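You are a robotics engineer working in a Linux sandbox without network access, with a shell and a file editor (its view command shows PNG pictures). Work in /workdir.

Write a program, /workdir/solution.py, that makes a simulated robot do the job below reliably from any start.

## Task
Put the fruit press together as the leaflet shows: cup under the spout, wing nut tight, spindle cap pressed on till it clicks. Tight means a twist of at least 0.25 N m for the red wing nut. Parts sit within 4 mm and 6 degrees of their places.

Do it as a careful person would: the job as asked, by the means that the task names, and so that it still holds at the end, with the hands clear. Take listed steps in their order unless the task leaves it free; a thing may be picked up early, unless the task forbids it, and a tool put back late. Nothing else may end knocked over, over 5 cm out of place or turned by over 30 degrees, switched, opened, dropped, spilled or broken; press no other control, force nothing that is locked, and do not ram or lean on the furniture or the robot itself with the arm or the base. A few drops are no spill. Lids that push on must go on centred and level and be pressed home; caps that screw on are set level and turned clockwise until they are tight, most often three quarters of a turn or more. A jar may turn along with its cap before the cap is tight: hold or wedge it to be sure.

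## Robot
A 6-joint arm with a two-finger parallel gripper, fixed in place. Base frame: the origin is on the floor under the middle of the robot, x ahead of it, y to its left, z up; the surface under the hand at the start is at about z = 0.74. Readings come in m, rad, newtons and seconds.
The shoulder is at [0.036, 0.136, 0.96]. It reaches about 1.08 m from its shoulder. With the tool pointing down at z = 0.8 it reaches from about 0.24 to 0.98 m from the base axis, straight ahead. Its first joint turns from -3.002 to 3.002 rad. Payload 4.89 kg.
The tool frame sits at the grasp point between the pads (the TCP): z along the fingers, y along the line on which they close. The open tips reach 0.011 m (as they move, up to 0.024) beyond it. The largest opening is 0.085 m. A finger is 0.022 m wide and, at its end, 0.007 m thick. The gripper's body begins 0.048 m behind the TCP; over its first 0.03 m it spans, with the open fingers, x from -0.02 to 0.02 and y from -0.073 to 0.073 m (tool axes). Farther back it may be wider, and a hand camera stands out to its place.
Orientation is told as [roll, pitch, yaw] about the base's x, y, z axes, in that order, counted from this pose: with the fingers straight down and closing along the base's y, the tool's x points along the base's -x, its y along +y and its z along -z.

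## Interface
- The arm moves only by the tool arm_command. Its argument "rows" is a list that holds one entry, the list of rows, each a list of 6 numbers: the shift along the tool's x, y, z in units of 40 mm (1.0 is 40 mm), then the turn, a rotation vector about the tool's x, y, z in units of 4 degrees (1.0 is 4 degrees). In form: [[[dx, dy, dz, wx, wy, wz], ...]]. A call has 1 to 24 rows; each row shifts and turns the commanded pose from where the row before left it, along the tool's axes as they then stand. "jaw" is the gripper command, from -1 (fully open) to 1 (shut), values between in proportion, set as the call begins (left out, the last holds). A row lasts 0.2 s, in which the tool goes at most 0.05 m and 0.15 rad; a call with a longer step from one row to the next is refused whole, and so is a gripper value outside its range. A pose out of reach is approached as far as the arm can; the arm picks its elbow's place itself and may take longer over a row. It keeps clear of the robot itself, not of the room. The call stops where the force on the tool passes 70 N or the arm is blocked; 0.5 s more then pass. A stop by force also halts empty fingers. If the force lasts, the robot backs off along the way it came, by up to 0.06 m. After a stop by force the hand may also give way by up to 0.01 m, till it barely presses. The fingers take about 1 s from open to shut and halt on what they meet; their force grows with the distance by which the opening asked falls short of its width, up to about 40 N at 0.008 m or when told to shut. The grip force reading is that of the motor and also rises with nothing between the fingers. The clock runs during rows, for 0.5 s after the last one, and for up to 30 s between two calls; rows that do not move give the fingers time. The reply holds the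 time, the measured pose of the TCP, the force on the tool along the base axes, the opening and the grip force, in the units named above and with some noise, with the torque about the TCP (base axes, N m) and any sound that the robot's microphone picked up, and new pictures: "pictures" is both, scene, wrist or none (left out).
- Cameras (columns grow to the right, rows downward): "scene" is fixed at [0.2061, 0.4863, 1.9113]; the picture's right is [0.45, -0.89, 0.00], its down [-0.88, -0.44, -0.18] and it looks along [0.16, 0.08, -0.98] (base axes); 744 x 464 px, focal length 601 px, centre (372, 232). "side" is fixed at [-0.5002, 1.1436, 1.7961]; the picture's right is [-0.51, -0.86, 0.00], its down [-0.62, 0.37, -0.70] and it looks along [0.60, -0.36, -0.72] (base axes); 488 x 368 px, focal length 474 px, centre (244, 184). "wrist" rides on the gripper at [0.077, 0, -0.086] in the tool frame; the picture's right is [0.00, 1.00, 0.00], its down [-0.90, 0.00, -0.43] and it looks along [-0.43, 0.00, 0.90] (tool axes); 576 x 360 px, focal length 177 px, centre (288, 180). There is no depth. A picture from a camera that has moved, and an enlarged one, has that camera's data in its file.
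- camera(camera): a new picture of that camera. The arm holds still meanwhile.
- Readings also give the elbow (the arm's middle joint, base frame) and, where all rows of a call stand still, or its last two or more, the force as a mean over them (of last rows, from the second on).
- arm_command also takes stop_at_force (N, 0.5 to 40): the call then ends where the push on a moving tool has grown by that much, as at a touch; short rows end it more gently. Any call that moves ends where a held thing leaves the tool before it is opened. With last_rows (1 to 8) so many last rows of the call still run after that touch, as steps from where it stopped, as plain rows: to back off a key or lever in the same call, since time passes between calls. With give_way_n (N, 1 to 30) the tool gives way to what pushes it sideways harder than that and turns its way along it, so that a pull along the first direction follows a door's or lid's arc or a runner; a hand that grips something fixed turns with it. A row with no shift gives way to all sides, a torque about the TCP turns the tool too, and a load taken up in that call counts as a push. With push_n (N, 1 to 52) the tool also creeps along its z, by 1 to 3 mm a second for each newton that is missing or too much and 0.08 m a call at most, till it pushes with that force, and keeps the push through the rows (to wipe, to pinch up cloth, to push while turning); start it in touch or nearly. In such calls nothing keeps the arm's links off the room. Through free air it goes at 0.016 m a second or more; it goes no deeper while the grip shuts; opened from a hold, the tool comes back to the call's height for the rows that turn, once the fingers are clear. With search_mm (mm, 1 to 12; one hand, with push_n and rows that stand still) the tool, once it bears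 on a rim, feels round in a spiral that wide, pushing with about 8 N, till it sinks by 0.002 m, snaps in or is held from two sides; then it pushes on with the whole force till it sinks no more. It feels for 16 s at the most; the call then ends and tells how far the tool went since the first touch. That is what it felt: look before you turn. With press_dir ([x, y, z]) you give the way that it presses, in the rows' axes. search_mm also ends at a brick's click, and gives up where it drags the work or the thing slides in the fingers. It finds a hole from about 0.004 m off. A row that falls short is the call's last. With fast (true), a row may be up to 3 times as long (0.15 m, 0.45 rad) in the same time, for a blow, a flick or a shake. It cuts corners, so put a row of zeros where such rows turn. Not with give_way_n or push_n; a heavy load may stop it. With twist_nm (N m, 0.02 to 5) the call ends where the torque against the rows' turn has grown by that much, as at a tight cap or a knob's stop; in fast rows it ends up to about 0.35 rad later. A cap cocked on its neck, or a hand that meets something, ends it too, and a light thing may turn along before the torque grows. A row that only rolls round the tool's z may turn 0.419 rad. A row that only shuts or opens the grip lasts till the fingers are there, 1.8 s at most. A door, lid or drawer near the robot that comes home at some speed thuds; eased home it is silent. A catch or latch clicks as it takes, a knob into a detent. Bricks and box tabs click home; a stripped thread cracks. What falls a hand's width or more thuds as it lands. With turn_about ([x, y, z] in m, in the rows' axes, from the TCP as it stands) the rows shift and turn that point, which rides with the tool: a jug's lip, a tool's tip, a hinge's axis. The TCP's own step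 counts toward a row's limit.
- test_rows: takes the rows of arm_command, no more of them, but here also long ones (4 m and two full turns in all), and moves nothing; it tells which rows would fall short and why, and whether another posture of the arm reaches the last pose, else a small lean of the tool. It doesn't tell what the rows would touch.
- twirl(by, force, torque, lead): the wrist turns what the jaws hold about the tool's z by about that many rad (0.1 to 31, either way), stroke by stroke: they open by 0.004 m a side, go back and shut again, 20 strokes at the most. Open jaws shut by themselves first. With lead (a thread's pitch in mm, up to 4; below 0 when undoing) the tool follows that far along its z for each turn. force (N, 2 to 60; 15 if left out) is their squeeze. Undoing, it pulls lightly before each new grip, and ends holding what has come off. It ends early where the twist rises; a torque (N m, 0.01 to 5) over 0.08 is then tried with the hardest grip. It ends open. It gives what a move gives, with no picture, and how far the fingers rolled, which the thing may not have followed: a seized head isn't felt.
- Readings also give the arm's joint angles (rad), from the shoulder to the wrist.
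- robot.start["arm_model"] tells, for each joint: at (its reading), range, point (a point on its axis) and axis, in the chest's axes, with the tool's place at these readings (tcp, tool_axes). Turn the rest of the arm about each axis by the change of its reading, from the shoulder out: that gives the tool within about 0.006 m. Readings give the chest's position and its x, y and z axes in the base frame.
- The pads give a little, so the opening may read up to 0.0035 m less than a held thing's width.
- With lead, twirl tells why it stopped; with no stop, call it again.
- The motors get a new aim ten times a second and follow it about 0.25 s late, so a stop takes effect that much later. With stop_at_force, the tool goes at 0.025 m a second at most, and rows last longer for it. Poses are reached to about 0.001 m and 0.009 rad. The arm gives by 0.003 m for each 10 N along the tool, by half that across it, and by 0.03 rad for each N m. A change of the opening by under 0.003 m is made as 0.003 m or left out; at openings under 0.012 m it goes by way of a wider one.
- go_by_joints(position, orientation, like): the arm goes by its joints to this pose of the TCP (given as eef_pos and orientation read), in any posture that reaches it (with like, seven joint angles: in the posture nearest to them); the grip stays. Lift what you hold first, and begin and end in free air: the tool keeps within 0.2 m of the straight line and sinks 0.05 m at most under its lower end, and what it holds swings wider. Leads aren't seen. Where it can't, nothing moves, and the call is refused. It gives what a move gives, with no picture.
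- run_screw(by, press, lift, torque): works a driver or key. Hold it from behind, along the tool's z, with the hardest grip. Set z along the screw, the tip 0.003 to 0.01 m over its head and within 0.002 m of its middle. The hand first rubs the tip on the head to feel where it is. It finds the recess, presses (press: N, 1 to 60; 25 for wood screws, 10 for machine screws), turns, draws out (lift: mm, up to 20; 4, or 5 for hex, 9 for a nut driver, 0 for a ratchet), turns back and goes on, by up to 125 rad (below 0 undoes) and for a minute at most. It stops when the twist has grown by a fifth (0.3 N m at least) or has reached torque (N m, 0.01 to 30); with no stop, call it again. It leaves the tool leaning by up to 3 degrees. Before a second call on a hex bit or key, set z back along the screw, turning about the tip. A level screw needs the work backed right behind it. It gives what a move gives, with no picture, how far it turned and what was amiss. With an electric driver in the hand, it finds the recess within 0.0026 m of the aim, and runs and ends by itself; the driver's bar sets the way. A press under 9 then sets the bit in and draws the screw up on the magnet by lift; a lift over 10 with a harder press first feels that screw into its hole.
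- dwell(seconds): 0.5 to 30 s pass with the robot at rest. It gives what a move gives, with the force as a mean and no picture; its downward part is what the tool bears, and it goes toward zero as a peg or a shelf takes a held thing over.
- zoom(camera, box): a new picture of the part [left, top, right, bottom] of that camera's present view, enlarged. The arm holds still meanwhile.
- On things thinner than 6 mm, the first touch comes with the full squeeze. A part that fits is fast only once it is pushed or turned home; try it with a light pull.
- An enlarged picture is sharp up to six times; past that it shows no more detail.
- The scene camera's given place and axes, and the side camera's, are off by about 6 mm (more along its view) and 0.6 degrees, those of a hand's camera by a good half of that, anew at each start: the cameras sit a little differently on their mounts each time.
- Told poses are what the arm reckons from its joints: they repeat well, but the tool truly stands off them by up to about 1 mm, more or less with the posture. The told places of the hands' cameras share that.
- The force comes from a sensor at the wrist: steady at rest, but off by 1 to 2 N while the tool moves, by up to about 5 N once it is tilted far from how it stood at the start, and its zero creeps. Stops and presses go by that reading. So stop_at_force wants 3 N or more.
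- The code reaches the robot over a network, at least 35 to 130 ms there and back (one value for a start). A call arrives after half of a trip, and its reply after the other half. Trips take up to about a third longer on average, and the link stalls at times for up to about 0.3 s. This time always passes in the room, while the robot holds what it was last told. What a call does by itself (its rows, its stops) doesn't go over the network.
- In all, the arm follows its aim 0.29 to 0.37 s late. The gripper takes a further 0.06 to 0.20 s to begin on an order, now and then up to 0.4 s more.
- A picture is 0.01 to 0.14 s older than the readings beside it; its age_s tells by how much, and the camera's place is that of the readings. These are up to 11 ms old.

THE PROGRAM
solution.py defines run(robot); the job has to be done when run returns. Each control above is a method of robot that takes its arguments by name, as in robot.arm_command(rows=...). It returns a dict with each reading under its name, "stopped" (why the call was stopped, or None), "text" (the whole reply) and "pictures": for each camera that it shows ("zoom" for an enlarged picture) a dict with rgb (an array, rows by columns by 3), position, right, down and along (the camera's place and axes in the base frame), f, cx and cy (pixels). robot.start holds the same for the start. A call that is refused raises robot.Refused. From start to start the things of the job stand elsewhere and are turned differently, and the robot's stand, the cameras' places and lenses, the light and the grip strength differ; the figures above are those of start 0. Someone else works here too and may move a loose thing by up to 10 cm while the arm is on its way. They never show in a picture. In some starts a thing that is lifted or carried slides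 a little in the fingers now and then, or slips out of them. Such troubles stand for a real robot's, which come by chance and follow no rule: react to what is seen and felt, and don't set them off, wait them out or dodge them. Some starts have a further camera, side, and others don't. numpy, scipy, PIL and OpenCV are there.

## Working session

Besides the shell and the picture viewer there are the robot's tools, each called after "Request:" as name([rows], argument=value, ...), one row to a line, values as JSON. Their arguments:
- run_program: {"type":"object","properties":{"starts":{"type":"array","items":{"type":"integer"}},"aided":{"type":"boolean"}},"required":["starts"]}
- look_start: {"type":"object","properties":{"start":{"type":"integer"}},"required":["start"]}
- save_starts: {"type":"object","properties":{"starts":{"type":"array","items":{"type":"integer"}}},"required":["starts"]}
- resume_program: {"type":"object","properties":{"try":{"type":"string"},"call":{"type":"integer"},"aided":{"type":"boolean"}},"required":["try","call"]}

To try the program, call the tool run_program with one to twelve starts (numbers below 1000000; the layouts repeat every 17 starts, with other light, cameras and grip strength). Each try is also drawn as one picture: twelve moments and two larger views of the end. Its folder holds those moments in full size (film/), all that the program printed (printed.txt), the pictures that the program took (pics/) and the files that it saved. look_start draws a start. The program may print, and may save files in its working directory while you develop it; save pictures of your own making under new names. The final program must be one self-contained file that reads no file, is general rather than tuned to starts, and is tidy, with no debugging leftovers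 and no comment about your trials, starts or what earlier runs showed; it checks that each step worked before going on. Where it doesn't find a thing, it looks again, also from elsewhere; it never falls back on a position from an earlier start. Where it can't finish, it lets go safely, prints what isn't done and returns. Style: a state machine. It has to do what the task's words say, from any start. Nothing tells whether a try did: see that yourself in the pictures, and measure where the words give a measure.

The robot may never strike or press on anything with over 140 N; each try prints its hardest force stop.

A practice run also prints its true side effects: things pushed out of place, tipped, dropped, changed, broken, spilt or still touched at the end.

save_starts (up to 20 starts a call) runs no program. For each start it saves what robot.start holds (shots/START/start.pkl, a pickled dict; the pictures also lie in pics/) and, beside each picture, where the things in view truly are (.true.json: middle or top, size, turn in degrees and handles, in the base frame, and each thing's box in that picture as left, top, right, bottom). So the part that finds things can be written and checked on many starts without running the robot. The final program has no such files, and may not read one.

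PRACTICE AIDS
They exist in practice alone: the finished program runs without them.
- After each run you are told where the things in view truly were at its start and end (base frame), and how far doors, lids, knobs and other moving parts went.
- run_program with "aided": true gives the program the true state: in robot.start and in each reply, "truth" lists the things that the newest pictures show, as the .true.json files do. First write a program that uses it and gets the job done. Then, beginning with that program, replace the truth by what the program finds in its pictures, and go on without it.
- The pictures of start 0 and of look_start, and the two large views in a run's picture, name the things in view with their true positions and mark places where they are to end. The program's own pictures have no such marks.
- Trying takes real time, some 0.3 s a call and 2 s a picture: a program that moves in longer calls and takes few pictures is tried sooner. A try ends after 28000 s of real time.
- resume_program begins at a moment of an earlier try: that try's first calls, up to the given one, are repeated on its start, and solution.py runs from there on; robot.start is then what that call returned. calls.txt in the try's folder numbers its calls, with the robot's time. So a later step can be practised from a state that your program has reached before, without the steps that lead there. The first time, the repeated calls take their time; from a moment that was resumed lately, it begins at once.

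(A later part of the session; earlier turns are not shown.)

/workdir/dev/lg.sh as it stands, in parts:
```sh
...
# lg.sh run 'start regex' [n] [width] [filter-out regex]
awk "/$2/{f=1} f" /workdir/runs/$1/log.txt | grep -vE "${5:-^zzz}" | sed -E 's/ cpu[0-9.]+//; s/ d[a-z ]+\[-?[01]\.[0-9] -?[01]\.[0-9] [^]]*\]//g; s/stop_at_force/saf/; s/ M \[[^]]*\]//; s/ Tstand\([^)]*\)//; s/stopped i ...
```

```bash
cd /workdir && python3 dev/sm.py '024*' | sed -E 's/s[0-9]+@[0-9]+ -?[0-2],\(0\.[6-9][0-9]\); //g'; ls pics | head -50
```

```text
024_start110: ~wing nut@15 1,; ~stand@33 aigD; cup@45 2,(0.70); pan@67 1,(0.57); cage@91 1,(0.40); s3@109 0,(0.66 4 -1 0 -0 -0 -0); ^board@312 2,; board 1@331 aigll9,-2,(0.33); ^board@352 0,; board 2@370 aigll-3,(0.74); block 2@389 0,(0.72); block 1@411 -0,(0.75); plate@433 1,(0.70); wing nut@453 17,18,18,17,10,s*13T(0.58 -0 0 -3 0 2 -63); cap@585 aigcl1,P(0.70)<finish@611> !cup 1.3/0/0 pan 0.9/0/0 cage 1.3/0/0 board 0.3/-0/0 block 0 

024_start111: cup@15 0,(0.95); pan@37 1,(0.63); cage@61 1,(0.41); s10@202 2,(0.81 3 0 -0 -0 -0 0); s7@222 l2,(0.86 3 -0 -0 0 -0 -0); ^board@286 aigc<recover@296><retrieve@297>1,; board 1@317 aigll62,62,61,61,61,61,61,62,62,-2,(0.63); ^board@352 l1,; board 2@372 aigll3,3,3,3,3,3,3,-3,(0.36); block 2@405 0,(0.74); block 1@429 lllll-11,(0.87); plate@461 1,(0.73); wing nut@481 aigc<recover@491><retrieve@492>10,s*13T(0.84 1 -1 -0 0 -1 -10); cap@617 aigcl1,P(0.67)<finish@644> !cup 1.6/-0/0 pan 1.3/1/0 cage 2.2/1/0 board 1.1/0/0 block 1 

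024_start112: ~cap@15 -0,; cup@34 0,(0.85); pan@56 l0,(0.56); cage@82 0,(0.39); s6@182 0,(0.55 -8 0 0 0 -0 -0)<retrieve@202>gll1,(0.78 3 -0 -0 -0 -0 -1); ^board@322 0,; board 1@340 aigll-4,(0.59); ^board@359 1,; board 2@377 aigll-4,(0.29); block 1@396 l-2,(0.82); block 2@420 -2,(0.81); plate@442 -0,(0.74); wing nut@462 17,18,18,11,s*13T(0.54 -2 -1 -2 -1 2 -68); cap@592 aigcl1,P(0.63)<finish@619> !cup 1.4/-0/0 pan 0.5/1/0 cage 1.2/-2/0 board 1.6/-0/0 block 

024_start113: cup@15 2,(0.60); pan@37 1,(0.60); cage@63 1,(0.42); s9@268 6,(0.88); ^board@289 1,; board 1@307 aigll-3,(0.40); ^board@326 1,; board 2@345 aigll-3,(0.72); block 2@364 aig<recover@373><retrieve@374>1,(0.78); block 1@398 1,(0.81); plate@421 1,(0.77); wing nut@441 16,15,19,18,19,17,21,17,19,cl10,s*13T(0.82 0 -1 -1 -0 -1 -74); cap@587 aigcl1,P(0.64)<finish@613> !cup 1.0/-0/0 pan 1.2/-1/0 cage 1.8/-1/0 board 0.6/-0/0 bloc 

024_start114: cup@15 -0,(0.93); pan@37 1,(0.69); cage@61 1,(0.44); s5@121 2,(0.81 3 -1 -0 -0 -0 0); s9@264 65,6,(0.86); ^board@286 1,; board 1@304 aigll10,9,9,9,9,9,10,10,10,11,10,10,10,<recover@345>(0.70); ^board@347 1,; board 2@365 aigll-3,(0.45); block 1@384 0,(0.83); block 2@406 1,(0.82); plate@428 1,(0.75); wing nut@448 10,s*13T(0.83 1 -0 -1 0 0 -112); cap@572 aigcl2,P(0.71)<finish@599> !cup 1.5/0/0 pan 1.2/0/0 cage 1.0/1/0 board 1.2/1/0 block 1. 

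024_start115: cup@15 -0,(0.93); pan@37 -0,(0.72); cage@61 -0,(0.42); ^board@288 -0,; board 1@307 aigll-4,(0.75); ^board@326 0,; board 2@347 aigll10,10,10,10,-4,(0.36); block 1@374 -1,(0.61); block 2@396 0,(0.62); plate@418 -0,(0.76); wing nut@438 11,s*13T(0.80 -1 0 -1 0 1 -67); cap@562 aigcl1,P(0.74)<finish@589> !cup 1.0/-0/0 pan 0.7/0/0 cage 0.3/-2/0 board 0.7/0/0 block  

024_start116: ~wing nut@15 1,; ~stand@33 aigD; cup@45 1,(0.66); pan@67 1,(0.57); cage@91 a2,(0.36); s4@174 2,(0.54 -7 -0 0 0 -0 -0)<retrieve@194>gll3,(0.73 3 -1 -0 -0 -0 -0); s8@295 2,(0.72 3 -0 -0 0 -0 0); ^board@335 2,; board 1@355 aigll62,62,2,-1,-2,(0.36); ^board@380 l0,; board 2@401 aigll9,-3,(0.64); block 2@422 aigc<recover@432><retrieve@433><survey@440>2,(0.74 5 2 0 0 0 1); ~block@470 1,; block 1@488 7,1,(0.79); plate@513 1,(0.72); wing nut@533 17,17,13,s*13T(0.73 -1 1 -0 -0 2 -62); cap@661 aigcl1,P(0.67)<finish@687> !cup 1.0/-0/0 pan 1.4/1/0 cage 1.1/0/0 board 0.3/1/0 block 3 

024_start117: cup@16 1,(0.64); pan@38 0,(0.51); cage@62 0,(0.40); s2@163 lll2,(0.73); s7@189 l-0,(0.83); ^board@293 2,; board 1@312 aigll-2,(0.38); ^board@331 0,; board 2@349 aigll-4,(0.68); block 2@368 -2,(0.71 -3 -1 0 0 -0 0); block 1@390 1,(0.81); plate@412 0,(0.77); wing nut@432 14,18,16,17,10,s*13T(0.71 -0 1 -1 -0 2 -84); cap@563 aigcl1,P(0.69)<finish@590> !cup 1.2/0/0 pan 1.5/0/0 cage 1.5/1/0 board 0.8/1/0 block 2. 

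m1.png
m2.png
m3.png
ov_a.png
ov_b.png
ov_c.png
```

View /workdir/runs/024_start116/film.png

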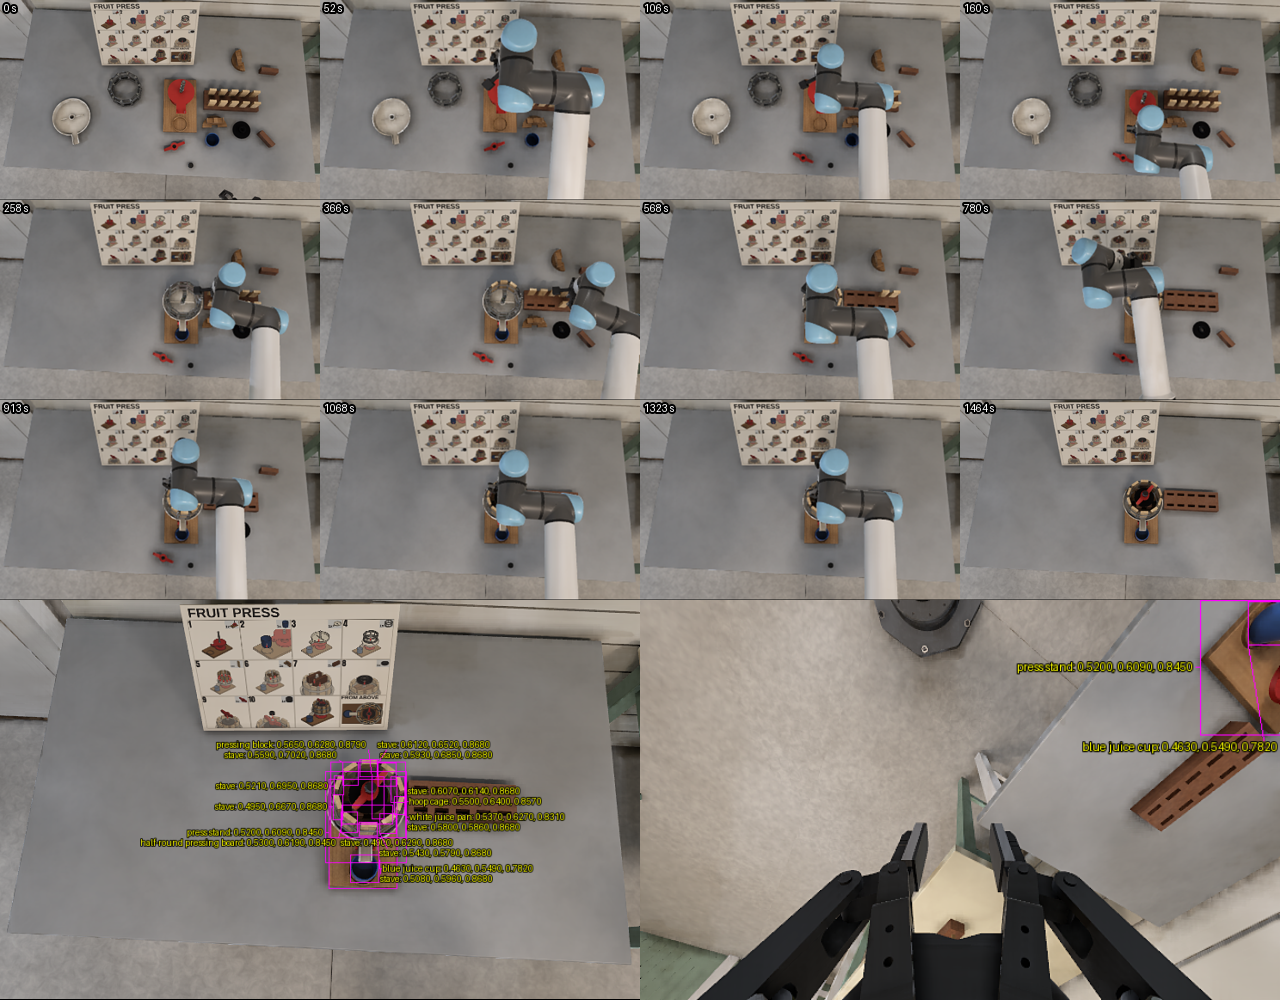

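```bash
cd /workdir && f(){ sed -E 's/stop_at_force=[0-9.]+//; s/stopped in row//; s/cpu[0-9.]+//; s/ touch STOP//' | cut -c1-${1:-200}; }; grep -h -E '^block . (CARRY|ALIGN|CHECK|CHOOSE)|^   check' runs/024_start11[1-7]/log.txt | grep -B1 '^block' | grep -v '^--' | sed -E 's/ Tcage\([^)]*\)//; s/ dstand\[[^]]*\]//;s/ dcage\[[^]]*\]//' | f 150 | grep -v CARRY | head -90
```

```text
   check 0.36 [0.6 -0.1 0.1 | 0.1 0.3 -0.4]
block 2 CHOOSE #405-405  pitch -0 tip [23  0 18] roll 1.2/-1.5
block 2 ALIGN #419-421  slide[0.1 0.0 -0.2 | 0.0 -0.0 -0.0] Tstand(-0.6 1.5 -0.2 1 t0)
   check 0.74 [0.9 0.7 -0.0 | 0.1 0.0 0.6]
block 2 CHECK #428-429  block:0.76,0.76,0.76,0.75 dblock[0.9 0.7 -0.0 | 0.1 0.0 0.6] Tstand(-0.6 1.5 -0.2 1 t0)
block 1 CHOOSE #429-429  pitch -0 tip [-23   0  18] roll -1.4/-1.4
block 1 ALIGN #441-443  slide[-1.8 0.0 8.7 | -0.0 -0.3 0.0] Tstand(-0.6 1.2 -0.2 1 t0) Tblock(-0.9 1.2 -8.1 1 t0)
block 1 ALIGN #443-445  slide[-1.0 -0.0 5.7 | 0.0 0.3 -0.0] Tstand(-0.6 1.2 -0.2 1 t0) Tblock(-1.9 1.2 -14.1 1 t0)
block 1 ALIGN #445-447  slide[-1.7 -0.0 9.0 | 0.0 0.2 -0.0] Tstand(-0.6 1.2 -0.2 1 t0) Tblock(-1.9 1.2 -23.1 -0 t1)
block 1 ALIGN #447-449  slide[-1.4 -0.0 5.9 | 0.0 0.4 -0.0] Tstand(-0.6 1.2 -0.2 1 t0) Tblock(-2.9 2.2 -29.1 1 t1)
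block 1 ALIGN #449-451  slide[-1.9 0.0 9.5 | -0.0 0.3 0.0] Tstand(-0.6 1.2 -0.2 1 t0)
block 1 ALIGN #451-453  slide[-0.2 0.0 1.3 | 0.0 0.0 -0.0] Tstand(-0.6 1.2 -0.2 1 t0)
   check 0.87 [-2.1 -0.3 -0.0 | 0.0 -0.5 -0.0]
block 1 CHECK #460-461  block:0.87,0.87,0.86,0.85 dblock[-2.1 -0.3 -0.0 | 0.0 -0.5 -0.0] Tstand(-0.6 1.2 -0.2 1 t0) Tblock(-1.5 0.5 -0.1 0 t0)
   check 0.29 [1.5 -0.2 -0.3 | -0.3 -0.5 0.5]
block 1 CHOOSE #396-396  pitch -0 tip [-23   0  18] roll -1.4/0.4
block 1 ALIGN #408-410  slide[-1.1 -0.0 0.8 | -0.1 3.0 0.2] Tstand(-1.5 -0.6 0.0 -1 t0) Tblock(-0.3 -1.5 2.0 0 t3)
block 1 ALIGN #410-412  slide[-0.1 -0.0 0.3 | -0.0 -0.0 0.1] Tstand(-1.5 -0.6 0.0 -1 t0) Tblock(-0.3 -1.5 2.0 -1 t3)
   check 0.82 [0.9 -0.4 0.0 | 0.1 -0.7 -1.0]
block 1 CHECK #419-420  block:0.84,0.83,0.83,0.83 dblock[0.9 -0.4 0.0 | 0.1 -0.7 -1.0] Tstand(-1.5 -0.6 0.0 -1 t0) Tblock(-0.4 -1.7 0.0 -1 t0)
block 2 CHOOSE #420-420  pitch -0 tip [23  0 18] roll 0.8/0.4
block 2 ALIGN #432-434  slide[-0.5 -0.0 0.9 | -0.0 2.7 0.1] Tstand(-1.3 -0.9 0.0 -1 t0)
   check 0.81 [0.2 1.1 0.0 | 0.1 0.5 -1.2]
block 2 CHECK #441-442  block:0.81,0.81,0.81,0.80 dblock[0.2 1.1 0.0 | 0.1 0.5 -1.2] Tstand(-1.3 -0.9 0.0 -1 t0)
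   check 0.72 [1.7 -0.5 -0.1 | 0.0 -0.3 -0.1]
block 2 CHOOSE #364-364  pitch -0 tip [-23   0  18] roll -1.1/0.4
block 2 CHOOSE #376-376  pitch -0 tip [-23   0  18] roll -1.1/0.0
block 2 ALIGN #388-390  slide[-1.2 -0.0 -0.8 | -0.0 0.8 0.0] Tstand(2.0 -0.8 0.4 -0 t0)
   check 0.78 [-1.2 0.1 0.0 | -0.1 0.1 0.5]
block 2 CHECK #397-398  block:0.80,0.79,0.79,0.79 dblock[-1.2 0.1 0.0 | -0.1 0.1 0.5] Tstand(2.0 -0.8 0.4 -0 t0)
block 1 CHOOSE #398-398  pitch -0 tip [23  0 18] roll 1.0/0.4
block 1 ALIGN #411-413  slide[-1.2 0.0 0.8 | -0.0 2.2 0.0] Tstand(2.2 -0.7 0.4 -0 t0) Tblock(1.3 -0.5 2.2 -0 t2)
   check 0.81 [0.1 -0.0 0.0 | -0.0 0.5 0.3]
block 1 CHECK #420-421  block:0.83,0.83,0.82,0.82 dblock[0.1 -0.0 0.0 | -0.0 0.5 0.3] Tstand(2.2 -0.7 0.4 -0 t0) Tblock(0.4 -0.5 0.2 0 t0)
   check 0.45 [1.1 0.6 -0.1 | 0.3 -0.2 0.0]
block 1 CHOOSE #384-384  pitch -0 tip [23  0 18] roll -0.2/1.1
block 1 ALIGN #396-398  slide[0.0 0.0 0.4 | 0.0 0.0 -0.0] Tstand(1.9 -1.2 -0.3 0 t0) Tblock(0.3 0.7 -0.3 -0 t1)
   check 0.83 [1.0 -0.4 -0.0 | -0.0 -0.3 0.3]
block 1 CHECK #405-406  block:0.84,0.83,0.83,0.83 dblock[1.0 -0.4 -0.0 | -0.0 -0.3 0.3] Tstand(1.9 -1.2 -0.3 0 t0) Tblock(0.2 0.2 -0.3 0 t0)
block 2 CHOOSE #406-406  pitch -0 tip [-23   0  18] roll 0.9/1.0
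block 2 ALIGN #418-420  slide[-0.7 0.0 -1.0 | 0.0 0.7 -0.0] Tstand(2.1 -1.0 -0.3 0 t0)
   check 0.82 [-0.6 -0.3 0.0 | 0.1 0.4 0.3]
block 2 CHECK #427-428  block:0.82,0.81,0.81,0.81 dblock[-0.6 -0.3 0.0 | 0.1 0.4 0.3] Tstand(2.1 -1.0 -0.3 0 t0)
   check 0.36 [-0.1 -0.7 -0.2 | 0.1 -0.4 -0.3]
block 1 CHOOSE #374-374  pitch -0 tip [23  0 18] roll 0.8/0.1
block 1 ALIGN #386-388  slide[-1.7 -0.1 1.9 | -0.0 2.5 0.0] Tstand(-1.0 2.0 -0.1 -0 t0)
   check 0.61 [-0.6 0.0 0.0 | 0.0 0.2 -0.5]
block 1 CHECK #395-396  block:0.79,0.79,0.74,0.71 dblock[-0.6 0.0 0.0 | 0.0 0.2 -0.5] Tstand(-1.0 2.0 -0.1 -0 t0)
block 2 CHOOSE #396-396  pitch -0 tip [23  0 18] roll -1.0/0.1
block 2 ALIGN #408-410  slide[-1.6 -0.1 2.5 | -0.0 2.2 0.1] Tstand(-1.1 2.0 -0.1 -0 t0) Tblock(0.3 1.2 1.8 -1 t3)
   check 0.62 [1.0 -0.3 -0.0 | 0.0 -0.1 0.0]
block 2 CHECK #417-418  block:0.77,0.75,0.72,0.72 dblock[1.0 -0.3 -0.0 | 0.0 -0.1 0.0] Tstand(-1.1 2.0 -0.1 -0 t0) Tblock(0.2 1.8 -0.2 -1 t0)
   check 0.64 [0.4 -1.0 0.1 | -0.4 0.2 0.1]
block 2 CHOOSE #422-422  pitch -0 tip [-23   0  18] roll -1.2/-0.1
block 2 CHOOSE #445-445  pitch -0 tip [-23   0  18] roll -2.9/-0.0
block 2 ALIGN #460-462  slide[-1.2 -0.0 1.9 | -0.0 -1.5 0.0] Tstand(-0.3 1.3 0.3 0 t0)
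   check 0.74 [4.7 1.8 0.0 | 0.0 0.2 1.1]
block 2 CHECK #469-470  block:0.78,0.76,0.76,0.75 dblock[4.7 1.8 0.0 | 0.0 0.2 1.1] Tstand(-0.3 1.3 0.3 0 t0)
block 1 CHOOSE #488-488  pitch -0 tip [23  0 18] roll 0.3/-1.4
block 1 ALIGN #501-503  slide[-0.9 -0.0 1.0 | -0.0 2.4 0.0] Tstand(-0.3 1.3 0.3 0 t0) Tblock(-0.2 -0.4 2.2 -0 t3)
   check 0.79 [1.0 -0.7 -0.0 | 0.1 0.8 0.3]
block 1 CHECK #512-513  block:0.82,0.81,0.81,0.81 dblock[1.0 -0.7 -0.0 | 0.1 0.8 0.3] Tstand(-0.3 1.3 0.3 0 t0) Tblock(-0.9 -1.1 0.2 0 t0)
   check 0.68 [1.0 -0.1 0.0 | 0.4 0.1 0.2]
block 2 CHOOSE #368-368  pitch -0 tip [23  0 18] roll 0.3/0.6
block 2 ALIGN #380-382  slide[-0.6 0.0 2.1 | 0.0 0.0 -0.0] Tstand(2.5 0.4 0.4 0 t0) Tblock(1.3 1.1 -0.6 -0 t1)
   check 0.71 [-3.3 -0.7 0.0 | 0.0 -0.0 0.2]
block 2 CHECK #389-390  block:0.76,0.75,0.75,0.75 dblock[-3.3 -0.7 0.0 | 0.0 -0.0 0.2] Tstand(2.5 0.4 0.4 0 t0) Tblock(-0.7 0.5 0.4 0 t0)
block 1 CHOOSE #390-390  pitch -0 tip [23  0 18] roll -1.4/0.6
block 1 ALIGN #402-404  slide[-0.4 -0.0 -1.5 | -0.0 1.0 0.0] Tstand(2.2 -0.0 0.4 0 t0)
   check 0.81 [0.6 0.6 0.0 | 0.0 -0.6 0.3]
block 1 CHECK #411-412  block:0.86,0.86,0.86,0.85 dblock[0.6 0.6 0.0 | 0.0 -0.6 0.3] Tstand(2.2 -0.0 0.4 0 t0)
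```

```bash
cd /workdir && ls src dev && wc -l src/*.py && cat src/70_job.py
```

```text
dev:
_e.py
_resume.py
_t.py
b1.py
b2.py
build.sh
c1.py
c2.py
c3.py
c4.py
col.py
d1.py
d2.py
d3.py
d4.py
dA.pkl
dB.pkl
dB2.pkl
e1.py
e2.py
e3.py
ed.py
explib.py
f1.py
f2.py
fitlib.py
g1.py
h1.py
h2.py
h3.py
h4.py
h5.py
hooks.py
k1.py
k2.py
lf.py
lf2.py
lg.sh
lib.py
mk25.py
mm.py
models.py
ms.py
ov.py
p1.py
p2.py
p3.py
pn.py
resume.py
sc.py
sim.py
sm.py
st.py
survey0.py
t2.py
tri.py
truth.py
x_gw.py
x_mid.py
x_nut.py
x_short.py
x_stand.py

src:
00_head.py
10_geometry.py
20_models.py
30_robot_model.py
40_vision.py
50_planning.py
60_arm.py
65_world.py
70_job.py
   13 src/00_head.py
  210 src/10_geometry.py
  125 src/20_models.py
   65 src/30_robot_model.py
  386 src/40_vision.py
  111 src/50_planning.py
  138 src/60_arm.py
  120 src/65_world.py
  564 src/70_job.py
 1732 total
# ---------------------------------------------------------------- the job

GENTLY, FIRMLY = dict(stop_at_force=5), dict(stop_at_force=8)
YIELDING = dict(FIRMLY, give_way_n=1.5)


class Step(NamedTuple):
    """A step of the leaflet or, without a name, a move that prepares one."""
    name: str
    kind: Kind
    base: Kind                  # the part that this one is set on; None for the table
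    place: np.ndarray           # its place on that one
    hover: float                # how high above that place it waits to be lined up
    short: float = 15           # how far short of it it may come to rest
    nudge: tuple = (0.9, 0)     # by how much it is shifted and turned where it catches
    aim: np.ndarray = 0 * X     # how far beside its place it is aimed
    slant: np.ndarray = 0 * X   # the slant of its way down
    feel: dict = GENTLY         # how the hand feels its way down
    pinch: Pinch = None         # a pinch that alone fits its place, but is too slight for a long way
    halt: np.ndarray = None     # where, from its place, it is then set down first to be taken by that pinch


STEPS = [Step('cup', CUP, STAND, flat(124, 0, 16), 93, 4, (1.5, 0), aim=1.2 * X),
         Step('pan', PAN, STAND, flat(0, 0, 80), 142, 10, (0.9, 0.018), feel=YIELDING),
         Step('cage', CAGE, PAN, flat(0, 0, 4), 34, 5, (1.2, 0)),
         *[Step(f'stave {i + 1}', STAVE, CAGE, flat(0, 0, 0, i * np.pi / 5) @ flat(STAVE_CIRCLE, 0, 0, np.pi / 2), 76, 7, (2, 0))
           for i in range(10)],
         *[Step(f'board {i + 1}', BOARD, PAN, flat(0, 0, 4, i * np.pi), 96, -1.5, (0.9, 0.02), (0.9, 0, 4), -0.035 * X,
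                pinch=BOARD_TOOTH, halt=flat(24, 0, 88)) for i in range(2)],
         *[Step(f'block {i + 1}', BLOCK, PAN, flat(0, y, 40), 100, 3.5, (1.2, 0.025)) for i, y in enumerate((20, -20))],
         Step('plate', PLATE, STAND, flat(0, 0, 158), 63, 6),
         Step('wing nut', NUT, STAND, flat(0, 0, 182.5), 39, 13.5),
         Step('cap', CAP, STAND, flat(0, 0, 202.5), 20, 4.5, feel=FIRMLY)]

ROUND_SPINDLE = PAN, BOARD, BLOCK, PLATE, NUT, CAP
INVENTORY = {STAND: 1, RACK: 1, LEAFLET: 1, PAN: 1, CAGE: 1, CUP: 1, PLATE: 1, NUT: 1, BOARD: 2, BLOCK: 2, CAP: 1,
             STAVE: 10}
OVER_ALL = TABLE + SPINDLE_TOP + 18
EASY_REACH = 815.0
LEG = 38.0
STROKE_END = 2.7
TIGHT = 0.42


class GiveUp(Exception):
    """The job can't be finished."""


def reach_of(point):
    return np.linalg.norm((point - SHOULDER)[:2])


def threaded(part):
    """Whether the part is the nut, and on the spindle."""
    return part.kind is NUT and part.carrier is not None


def play_of(part):
    return THREADED if threaded(part) else SEATED if part.carrier else ON_TABLE


def nudges(step):
    """Small shifts and turns of a part that catches, the smallest first."""
    shift, turn = step.nudge
    ways = [(shift, 0, 0), (0, shift, 0), (0, -shift, 0), (-shift, 0, 0)] + ([(0, 0, turn), (0, 0, -turn)] if turn else [])
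    return [flat(size * x, size * y, 0, size * yaw) for size in (1, 2) for x, y, yaw in ways]


def next_leg(step, part):
    """The step or, if it has a halt that the part hasn't come to yet, the move to there."""
    return step if step.halt is None or part.carrier else Step('', step.kind, step.base, step.place @ step.halt, 20, 6)


class Job:
    """A state machine: each state is a method that returns the next state, or None at the end."""

    def __init__(self, robot):
        self.robot, self.arm, self.world = robot, Arm(robot), World()
        self.cameras = Cameras(robot, self.arm)
        self.fitted, self.tries, self.calibrated = {}, Counter(), False
        self.step = self.part = self.hold = self.goal = self.load = self.lost_at = None
        scene = camera_pose(robot.start['pictures']['scene'])
        aim = scene[:3, 3] + scene[:3, 2] * (TABLE - scene[2, 3]) / scene[2, 2]
        self.bearing = np.arctan2(aim[1], aim[0])

    def run(self):
        state = self.survey
        while state:
            try:
                state = state()
            except (Interrupted, self.robot.Refused):
                state = self.recover
            except GiveUp as reason:
                print(f'Giving up: {reason}.')
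                state = self.abandon

    def count(self, what, most):
        self.tries[what] += 1
        if self.tries[what] > most:
            raise GiveUp(f'{what} too often')

    def seat(self, step=None):
        step = step or self.step
        return self.world.first(step.base).place @ step.place if step.base else step.place

    def goals(self, step):
        """The places, all alike, at which a step aims its part."""
        turns = step.kind.turns or 12
        return [self.seat(step) @ pose(step.aim, 2 * np.pi * i / turns * Z) for i in range(turns)]

    def home(self):
        """The place at which the part is to end."""
        return self.seat() @ pose(turn=yaw_of(self.goal) * Z)

    def at_home(self):
        offset = inverse(self.home()) @ self.part.place
        if threaded(self.part):
            return np.linalg.norm(offset[:3, 3]) < 3.5 and tilt_of(offset) < 0.07
        return np.linalg.norm(offset[:3, 3]) < 5.5 and np.linalg.norm(turn_of(offset)) < 0.09

    def target(self, above, aside=np.eye(4)):
        """The tool pose that puts the held part so high above its goal."""
        return shifted(self.seat() @ self.goal @ aside @ pose(above * self.step.slant) @ inverse(self.load.place), above * Z)

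    def height(self):
        """How high the held part is above its goal."""
        return self.arm.measured[2, 3] - self.target(0)[2, 3]

    def over(self, place, height=0.0):
        """The pose from which the hand looks at the part at that place: clear above it, and at least so high."""
        tool = place @ self.hold.tool
        lowest = hand_at(tool, self.hold.pinch.width).corners[:, 2].min()
        lift = max(self.part.at(place).corners[:, 2].max() + 25, height) - lowest
        return drawn_in(tool @ pose(lift / tool[2, 2] * Z))

    def look(self, things, margin, camera='wrist'):
        view = self.cameras.look(camera, about(things, margin))
        view.screens += [self.load.at(self.arm.tool @ self.load.place)] if self.load else []
        return view

    def lower(self, aside):
        """Lowers the part till it bears on something, in legs, between which a picture sets the hand's drift right."""
        while True:
            level = self.height() - LEG
            last = level < 12
            if not self.arm.move(self.target(-12 if last else level, aside), speed=9, **self.step.feel) or last:
                print('   short %.1f' % self.height(), fmt(aside))
                return self.height()
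            self.cameras.look('wrist')

    def let_go(self, place):
        """Opens the fingers as far as there is room, notes the part at that place and rises clear of it."""
        arm, world, part, pinch = self.arm, self.world, self.part, self.hold.pinch
        openings = np.linspace(pinch.opening, pinch.width + LET_GO, 4)
        arm.open_to(next((opening for opening in openings if room(arm.tool, opening, world.things) > 3), openings[-1]))
        part.place, part.carrier, self.load = place, self.step.base and world.first(self.step.base), None
        world.things.append(part)
        arm.rise(max(self.over(place)[2, 3] - arm.tool[2, 3], 0), speed=50)

    def park(self, side):
        """Takes the arm out of the fixed cameras' way."""
        spot = SHOULDER + 500 * heading(self.bearing + 0.9 * side)
        self.arm.travel(vantage(spot, TABLE + 330, 0, self.world.things), self.world.things, self.load)

    def sights(self):
        """One set of views of the table after the other, each view with its area, and the kinds to seek in them."""
        cameras, things = self.cameras, self.world.things
        centres = [760 * heading(self.bearing + side) + TABLE * Z for side in (-0.42, 0, 0.42)]
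        parts = [kind for kind in INVENTORY if kind is not LEAFLET]
        for side, camera in itertools.product((-1, 1), ('scene', 'side')):
            if camera in cameras.whole:
                self.park(side)
                whole = cameras.look(camera)
                yield [(whole, (centres[1], 650))], [STAND, RACK]
                yield [(whole, (1070 * heading(self.bearing), 330))], [LEAFLET]
                yield [(cameras.look(camera, [centre + 370 * heading(a) for a in range(6)]), (centre, 340))
                       for centre in centres], parts
        for roll, centre in itertools.product((0, 2.5), centres):
            self.arm.travel(vantage(centre, TABLE + 400, roll, things), things)
            yield [(cameras.look('wrist'), (centre, 340))], parts

    def seek(self, thing):
        """Looks from other places for a thing that wasn't where it was thought to be. Tells if it is found."""
        world = self.world
        for roll in -1.5, 1.5:
            self.arm.travel(vantage(thing.middle, TABLE + 400, roll, world.things), world.things, self.load)
            if world.find(thing, self.look([thing], 200), 1.5 * MOVED):
                return True
        self.park(-1)
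        return world.find(thing, self.look([thing], 200, 'scene'), 1.5 * MOVED)

    def plan(self, step, part, others):
        """The hold and the goal with which the part gets from where it is to the step's place, if there are any."""
        pinches = [step.pinch] if step.pinch else part.kind.pinches
        if threaded(part):
            turn = flat(0, 0, 0, yaw_of(inverse(self.seat(step)) @ part.place))
            return best_hold(part, pinches, [self.seat(step) @ turn], 25, others, [0])
        return best_hold(part, pinches, self.goals(step), step.hover, others)

    def adopt(self, step, part):
        """Takes up a step with that part, if some hold suits both ends of the part's way."""
        plan = self.plan(step, part, self.world.without(part))
        if plan:
            self.step, self.part, (self.hold, goal) = step, part, plan
            self.goal = inverse(self.seat()) @ goal
        return bool(plan)

    def adopt_detour(self, part, step=None, avoid=()):
        """Takes up setting a part down at the nearest handy place, one from which it can be fitted if a step is named."""
        others = self.world.without(part)
        avoid = [*avoid, Thing(BUILT_UP, self.world.first(STAND).place)]
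        spots = [SHOULDER + r * heading(self.bearing + a) for r in range(520, 840, 40) for a in np.arange(-0.9, 0.9, 0.06)]
        spots.sort(key=lambda spot: np.linalg.norm((spot - part.middle)[:2]))
        yaws = yaw_of(part.place) + np.array([0, 1, -1, 2, -2, 3, -3, 4]) * np.pi / 4
        for place in itertools.islice(self.world.clearings(part, spots, yaws[:8 if part.kind.turns else 1], 35, avoid), 40):
            there = part.at(place)
            if (takeable(there, others + avoid, [0]) and (not step or self.plan(next_leg(step, there), there, others))
                    and self.adopt(Step('', part.kind, None, place, 20), part)):
                return True
        return False

    def adopt_nearer_stand(self):
        """Takes up drawing the stand within easy reach, or first setting aside what lies in its way."""
        world, stand = self.world, self.world.first(STAND)
        inward = np.arctan2(*(SHOULDER - stand.place[:3, 3])[1::-1])
        distance = max(44, reach_of(stand.place[:3, 3]) - EASY_REACH + 12)
        moves = [distance * heading(inward + a) for a in (0, 0.3, -0.3, 0.6, -0.6)]
        for place in world.clearings(stand, [stand.middle + move for move in moves], [yaw_of(stand.place)], 10):
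            if self.adopt(Step('', STAND, None, place, 25), stand):
                return True
        for there in (stand.at(shifted(stand.place, move)) for move in moves):
            blockers = [thing for thing in world.without(stand) if thing.apart(there, 11) <= 10]
            if all(t.kind.pinches for t in blockers) and any(self.adopt_detour(t, avoid=[there]) for t in blockers):
                return True
        return False

    def adopt_forethought(self):
        """Takes up moving a part that the hand could no longer take with the press built up beside it."""
        world, stand = self.world, self.world.first(STAND)
        lasting = [thing for thing in world.things if not thing.kind.pinches] + [stand, Thing(BUILT_UP, stand.place)]
        late = [part for kind in ROUND_SPINDLE[1:] + (CAGE,) for part in world.all_of(kind)]
        return any(self.adopt_detour(part) for part in late if not takeable(part, lasting))

    def adopt_clearance(self, step, part):
        """Takes up setting aside a loose part that keeps the hand from another one."""
        world = self.world
        loose = [thing for thing in world.without(part) if thing.kind.pinches and thing.kind is not STAND and not thing.carrier]
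        near = sorted((thing for thing in loose if thing.apart(part, 90) < 90), key=lambda thing: thing.apart(part, 90))
        return any(takeable(part, world.without(part, thing)) and self.adopt_detour(thing, avoid=[part.at(part.place)]) for thing in near)

    # The states.

    def survey(self):
        """Finds the things that aren't known."""
        def missing():
            return [kind for kind, count in INVENTORY.items() if len(world.all_of(kind)) < count]

        world = self.world
        self.count('searched the table', 3)
        for sights, kinds in self.sights():
            for kind in kinds:
                if kind in missing() and (kind is not STAVE or world.all_of(RACK)):
                    world.spot(kind, kind.rests if self.calibrated else kind.rests[:1], sights, INVENTORY[kind])
            if not missing():
                break
        if not world.all_of(STAND):
            raise GiveUp('the stand is nowhere to be seen')
        return self.choose if self.calibrated else self.calibrate

    def calibrate(self):
        """Looks at the stand from four sides to learn how the wrist camera truly sits on the hand."""
        world, cameras, stand = self.world, self.cameras, self.world.first(STAND)
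        surveyed, views = stand.place, []
        self.arm.open_to(FULL_OPENING)
        for roll, height in itertools.cycle(((-2.3, 360), (-0.8, 270), (0.8, 360), (2.3, 270))):
< truncated lines 361-365 >
...ace)[0] < 20 else [view]
            if len(views) == 4:
                break
        fit([stand], views, world.things, ON_TABLE, (8, 6, 4))
        for _ in range(3):
            move = fit([stand], views, world.things, ON_TABLE, (6, 5, 4, 3, 2, 1.5, 1, 0.8), CAMERA_PLAY)
            cameras.corrections['wrist'] = cameras.corrections['wrist'] @ move
        if min(likeness(view, stand, world.things) for view in views) < LIKELY:
            cameras.corrections['wrist'] = np.eye(4)
            return self.calibrate
        offset = (stand.place - surveyed)[:3, 3]
        if np.linalg.norm(offset) < 25:
            cameras.corrections['scene'] = pose(offset @ camera_pose(cameras.whole['scene'])[:3, :3])
            for thing in world.without(stand):
                thing.place = shifted(thing.place, offset)
        self.calibrated = True
        return self.choose

    def choose(self):
        """Takes up the leaflet's next step, or first what it takes to make that step possible."""
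        world, stand = self.world, self.world.first(STAND)
        pending = [step for step in STEPS if step.name not in self.fitted]
        if not pending:
            return self.finish
        if not self.fitted and self.tries['went for the part'] < 8:
            far = reach_of(stand.place[:3, 3]) > EASY_REACH
            if far and self.adopt_nearer_stand() or self.adopt_forethought():
                return self.approach

        step = max((step for step in pending if step.kind is pending[0].kind), key=lambda s: reach_of(self.seat(s)[:3, 3]))
        free = [thing for thing in world.all_of(step.kind) if thing not in self.fitted.values()]
        free.sort(key=lambda thing: (thing is not self.part, reach_of(thing.middle)))
        if not free:
            return self.survey
        if (any(self.adopt(next_leg(step, part), part) for part in free) or any(self.adopt_detour(part, step) for part in free)
                or any(self.adopt_clearance(step, part) for part in free)):
            return self.approach
        raise GiveUp(f'the {step.kind.name} lies where the hand can\'t take it')

    def approach(self):
        """From above all things, makes sure of the part and of what stands round it."""
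        world, part = self.world, self.part
        self.count('went for the part', 14)
        self.arm.open_to(self.hold.pinch.opening)
        self.arm.travel(self.over(part.place, OVER_ALL), world.things)
        expected, base = part.place, part.bottom
        if base.kind is STAND and part.carrier:
            return self.aim
        view = self.look([base], 110)
        if not world.confirm(base, view):
            if not self.seek(base):
                world.refute(base)
            return self.choose if world.all_of(STAND) else self.survey
        world.watch(view, base)
        distance, angle = gap(expected, part.place)
        cramped = awkwardness(part.place @ self.hold.tool, self.hold.pinch.opening, 25, world.without(part)) == np.inf
        return self.choose if distance > 25 or angle > 0.15 or cramped else self.aim

    def aim(self):
        """From close by, measures the part's place."""
        part, expected = self.part, self.part.place
        self.arm.move(self.over(expected))
        if not self.world.locate(part, self.look([part], 25), 4, play=play_of(part)):
            return self.retrieve if part.carrier else self.approach
        return self.grasp if gap(expected, part.place)[1] < 0.15 else self.choose

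    def grasp(self):
        arm, part, pinch = self.arm, self.part, self.hold.pinch
        tool, over = part.place @ self.hold.tool, self.over(part.place)
        way = [between(tool, over, left / gap(over, tool)[0]) for left in (22, 6, 4.5, 3, 1.5, 0)]
        arm.move(way[0], speed=80)
        arm.follow(way[1:], stop_at_force=4)
        if gap(arm.tool, tool)[0] > 3.5 or not arm.pinch(pinch.width, part.kind.squeeze):
            arm.open_to(pinch.opening)
            arm.move(over, speed=80)
            return self.approach
        self.world.take(part)
        self.load = part.at(inverse(arm.tool) @ part.place)
        if threaded(part):
            return self.screw
        if part.kind is STAND:
            return self.drag
        if part.carrier and np.linalg.norm((arm.tool - self.target(0))[:2, 3]) < 40:
            arm.rise(max(self.step.hover - self.height(), 10), speed=40)
            return self.align
        arm.rise(25, speed=40)
        return self.carry

    def drag(self):
        """The stand is too heavy to carry, so the hand takes what it can of its weight and slides it along."""
        self.arm.follow([shifted(tool, 6 * Z) for tool in (self.arm.tool, self.target(0))], speed=25, stop_at_force=35)
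        return self.release

    def carry(self):
        """Takes the part to above its goal, and makes sure of what stands there before it goes lower."""
        arm, world, step = self.arm, self.world, self.step
        self.count('carried the part', 10)
        stand, expected = world.first(STAND), self.seat()
        above = self.target(max(step.hover, OVER_ALL - expected[2, 3] - 10))
        if step.base and step.kind in ROUND_SPINDLE:
            above = lifted_clear(sighting_pose(above, carry(stand.place, SPINDLE_TOP * Z)), arm.opening, world.things, self.load)
        arm.travel(above, world.things, self.load)
        if not step.base:
            clearing = self.part.at(expected)
            world.watch(self.look([clearing], 130), clearing)
        elif not (step.kind in ROUND_SPINDLE and world.centre(self.look([stand], 0))):
            if not (world.confirm(stand, self.look([stand], 110)) or self.seek(stand)):
                raise GiveUp('the stand is nowhere to be seen')
            if gap(expected, self.seat())[0] > 1:
                return self.carry
        if gap(arm.tool, self.target(step.hover))[0] > 4:
            arm.travel(self.target(step.hover), world.things, self.load)
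        return self.align

    def align(self):
        """Sees the part in the hand and its seat in one picture, and lines the two up."""
        arm, world, step = self.arm, self.world, self.step
        self.count('lined the part up', 20)
        view = self.look([self.load.at(arm.tool @ self.load.place), self.part.at(self.seat())], 40)
        mark, held = in_hand(view, view.screens.pop(), arm.tool, arm.opening)
        if mark > LIKELY:
            self.load.place = inverse(arm.tool) @ held.place
        view.screens.append(held)
        if step.base and step.kind not in ROUND_SPINDLE:
            world.locate(world.first(step.base), view, 0, play=SEATED)
        distance, angle = gap(arm.tool, self.target(step.hover))
        arm.move(self.target(step.hover), speed=50, spin=0.3)
        return self.align if step.base and (distance > 4 or angle > 0.05) else self.insert

    def insert(self):
        """Lowers the part. Where it catches short of its seat, it is nudged one way after the other."""
        arm, step = self.arm, self.step
        self.count('lowered the part', 12)
        arm.sounds, aside, untried = '', np.eye(4), nudges(step)
        shorts = [self.lower(aside)]
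        for _ in range(24):
            if shorts[-1] <= step.short or not untried:
                break
            trial = aside @ untried.pop(0)
            arm.follow([shifted(arm.tool, 5 * Z), self.target(shorts[-1] + 5, trial)], speed=15)
            shorts.append(self.lower(trial))
            if shorts[-1] < min(shorts[:-1]) - 4:
                aside, untried, shorts = trial, nudges(step), shorts[-1:]
        bottomed = np.ptp(shorts) < 2 and shorts[-1] < step.short + 6 and self.tries['lowered the part'] > 2
        if shorts[-1] > step.short and not bottomed:
            arm.rise(step.hover + 20 - shorts[-1], speed=40)
            return self.carry
        return self.regrip if step.kind is NUT and step.name else self.release

    def screw(self):
        """Turns the nut clockwise as far as the wrist goes, following it down. If it jams on its way, undoes it."""
        arm, roll = self.arm, posture(self.arm.tool).roll
        self.count('turned the nut', 30)
        free = arm.twist(STROKE_END - roll, 0.8, push_n=5, twist_nm=0.15)
        print('   short %.1f' % self.height(), posture(arm.tool).roll)
        if not free and self.height() > 3:
            arm.twist(max(-2, -STROKE_END - posture(arm.tool).roll), 0.8)
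        elif not free and posture(arm.tool).roll < STROKE_END - 1:
            return self.tighten
        return self.regrip

    def regrip(self):
        """Lets go of the nut on the spindle and turns the wrist back above its wings."""
        self.let_go(self.arm.tool @ self.load.place)
        if not self.adopt(self.step, self.part):
            return self.choose
        self.arm.travel(self.over(self.part.place), self.world.things)
        return self.aim

    def tighten(self):
        """Turns on slowly till the twist is firm. The pads may slip round the hub till they bear on the wings."""
        for _ in range(2):
            if not self.arm.twist(0.58, 0.125, twist_nm=max(TIGHT - self.arm.torque[2], 0.05)):
                self.let_go(self.arm.tool @ self.load.place)
                return self.check
        return self.regrip

    def press(self):
        """With the shut fingertips, presses on the cap harder and harder till it clicks."""
        arm, cap = self.arm, self.part
        self.count('pressed the cap', 3)
        top = frame(cap.place[:3, 3] + (np.ptp(cap.corners[:, 2]) + fingertip(0)) * Z, unit(arm.tool[:3, 1] * (1, 1, 0)), -Z)
        arm.move(shifted(top, 25 * Z), speed=80)
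        if not self.world.locate(cap, self.look([cap], 25), 3, play=SEATED):
            return self.retrieve
        arm.open_to(0)
        arm.move(shifted(top, -5 * Z), speed=12, stop_at_force=3.5)
        arm.push_till_click((15, 25, 35, 45, 52))
        arm.rise(20, speed=40)
        arm.open_to(self.hold.pinch.opening)
        return self.check if arm.clicked else self.press

    def release(self):
        self.let_go(self.home())
        return self.press if self.step.kind is CAP and self.step.name and not self.arm.clicked else self.check

    def check(self):
        """Sees if the part sits at its place."""
        world, step, part = self.world, self.step, self.part
        if not step.name:
            return self.choose if world.locate(part, self.look([part], 60), 8, 40) else self.retrieve
        mark, seen = let_down(self.look([part], 25), part, world.without(part), play_of(part), 14 * (part.kind is not STAVE))
        part.place = seen.place
        print('   check %.2f' % mark, fmt(inverse(self.home()) @ part.place))
        return self.tick_off if mark > 0.7 * LIKELY and self.at_home() else self.retrieve

    def tick_off(self):
        """Notes the step as done. Where a part's seat leaves it little play, that tells its place better than a picture."""
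        if self.part.kind not in (CAGE, NUT):
            self.part.place = self.home()
        self.fitted[self.step.name] = self.part
        self.tries.clear()
        return self.choose

    def retrieve(self):
        """Finds a part that has gone astray: at its last place, at or above its seat, or on the table near where it fell."""
        arm, world, part, step, home = self.arm, self.world, self.part, self.step, self.home()
        self.count('lost the part', 8)
        fell = part.at(part.place if self.lost_at is None else self.lost_at)
        others, self.lost_at = world.without(part), None
        world.things[:] = others + [part]
        over_seat = bool(step.name) and np.linalg.norm((fell.place - home)[:2, 3]) < 40
        for roll in 0, 2, -2:
            arm.travel(vantage(fell.middle, max(OVER_ALL, fell.middle[2] + 140), roll, world.things), world.things)
            view = self.look([part, fell], 130)
            last = let_down(view, part, others, play_of(part), 3)
            caught = let_down(view, part.at(home), others, play_of(part), step.hover) if over_seat else last
            lying = [seen for rest in part.kind.rests for seen in detect(view, part.at(rest), others, (fell.middle, 170))]
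            mark, seen = likeliest([last, caught] + [s for s in lying if all(s.thing.apart(t, 1) > -3 for t in others)])
            if mark > 1.3 * LIKELY:
                part.place = seen.place
                if seen is not last.thing:
                    part.carrier = world.first(step.base) if seen is caught.thing else None
                if not (over_seat and part.carrier) or part.kind is NUT or np.linalg.norm((part.place - home)[:2, 3]) > 15:
                    return self.choose
                if self.at_home():
                    return self.press if part.kind is CAP and not arm.clicked else self.tick_off
                pinch = carry(inverse(home) @ part.place, self.hold.pinch.tip) - self.hold.pinch.tip
                part.place = shifted(home, pinch[2] * Z)
                arm.open_to(self.hold.pinch.opening)
                arm.travel(self.over(part.place), others)
                return self.grasp
        world.take(part)
        return self.survey

    def recover(self):
        """After a knock or the loss of a part, gets clear and takes stock."""
        arm = self.arm
        self.count('was interrupted', 8)
        if self.load and self.part.kind is STAND:
            return self.release
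        if self.load and not arm.holding:
            if np.linalg.norm((arm.tool - self.target(0))[:2, 3]) < 8:
                return self.release
            self.lost_at, self.load = arm.tool @ self.load.place, None
        if self.load and threaded(self.part):
            return self.regrip
        arm.rise(max(TABLE + 300 - arm.tool[2, 3], 0), speed=80)
        if self.lost_at is not None:
            return self.retrieve
        return self.carry if self.load else self.choose if self.calibrated else self.survey

    def abandon(self):
        """Sets down what is in the hand where it came from, unless it is on the thread, and lets go."""
        arm = self.arm
        if self.load and arm.holding:
            with contextlib.suppress(Interrupted, self.robot.Refused):
                if not threaded(self.part):
                    origin = self.part.place @ inverse(self.load.place)
                    arm.rise(max(TABLE + 300 - arm.tool[2, 3], 0), speed=60)
                    arm.travel(shifted(origin, 30 * Z), self.world.things, self.load)
                    arm.move(shifted(origin, -10 * Z), speed=9, stop_at_force=5)
                self.let_go(arm.tool @ self.load.place)
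        return self.finish

    def finish(self):
        """Takes the hand clear of the press and tells what isn't done."""
        with contextlib.suppress(Interrupted, self.robot.Refused):
            self.park(-1)
        undone = [step.name for step in STEPS if step.name not in self.fitted]
        print(f'Not fitted: {", ".join(undone)}.' if undone else 'The press is put together.')


def run(robot):
    Job(robot).run()
```

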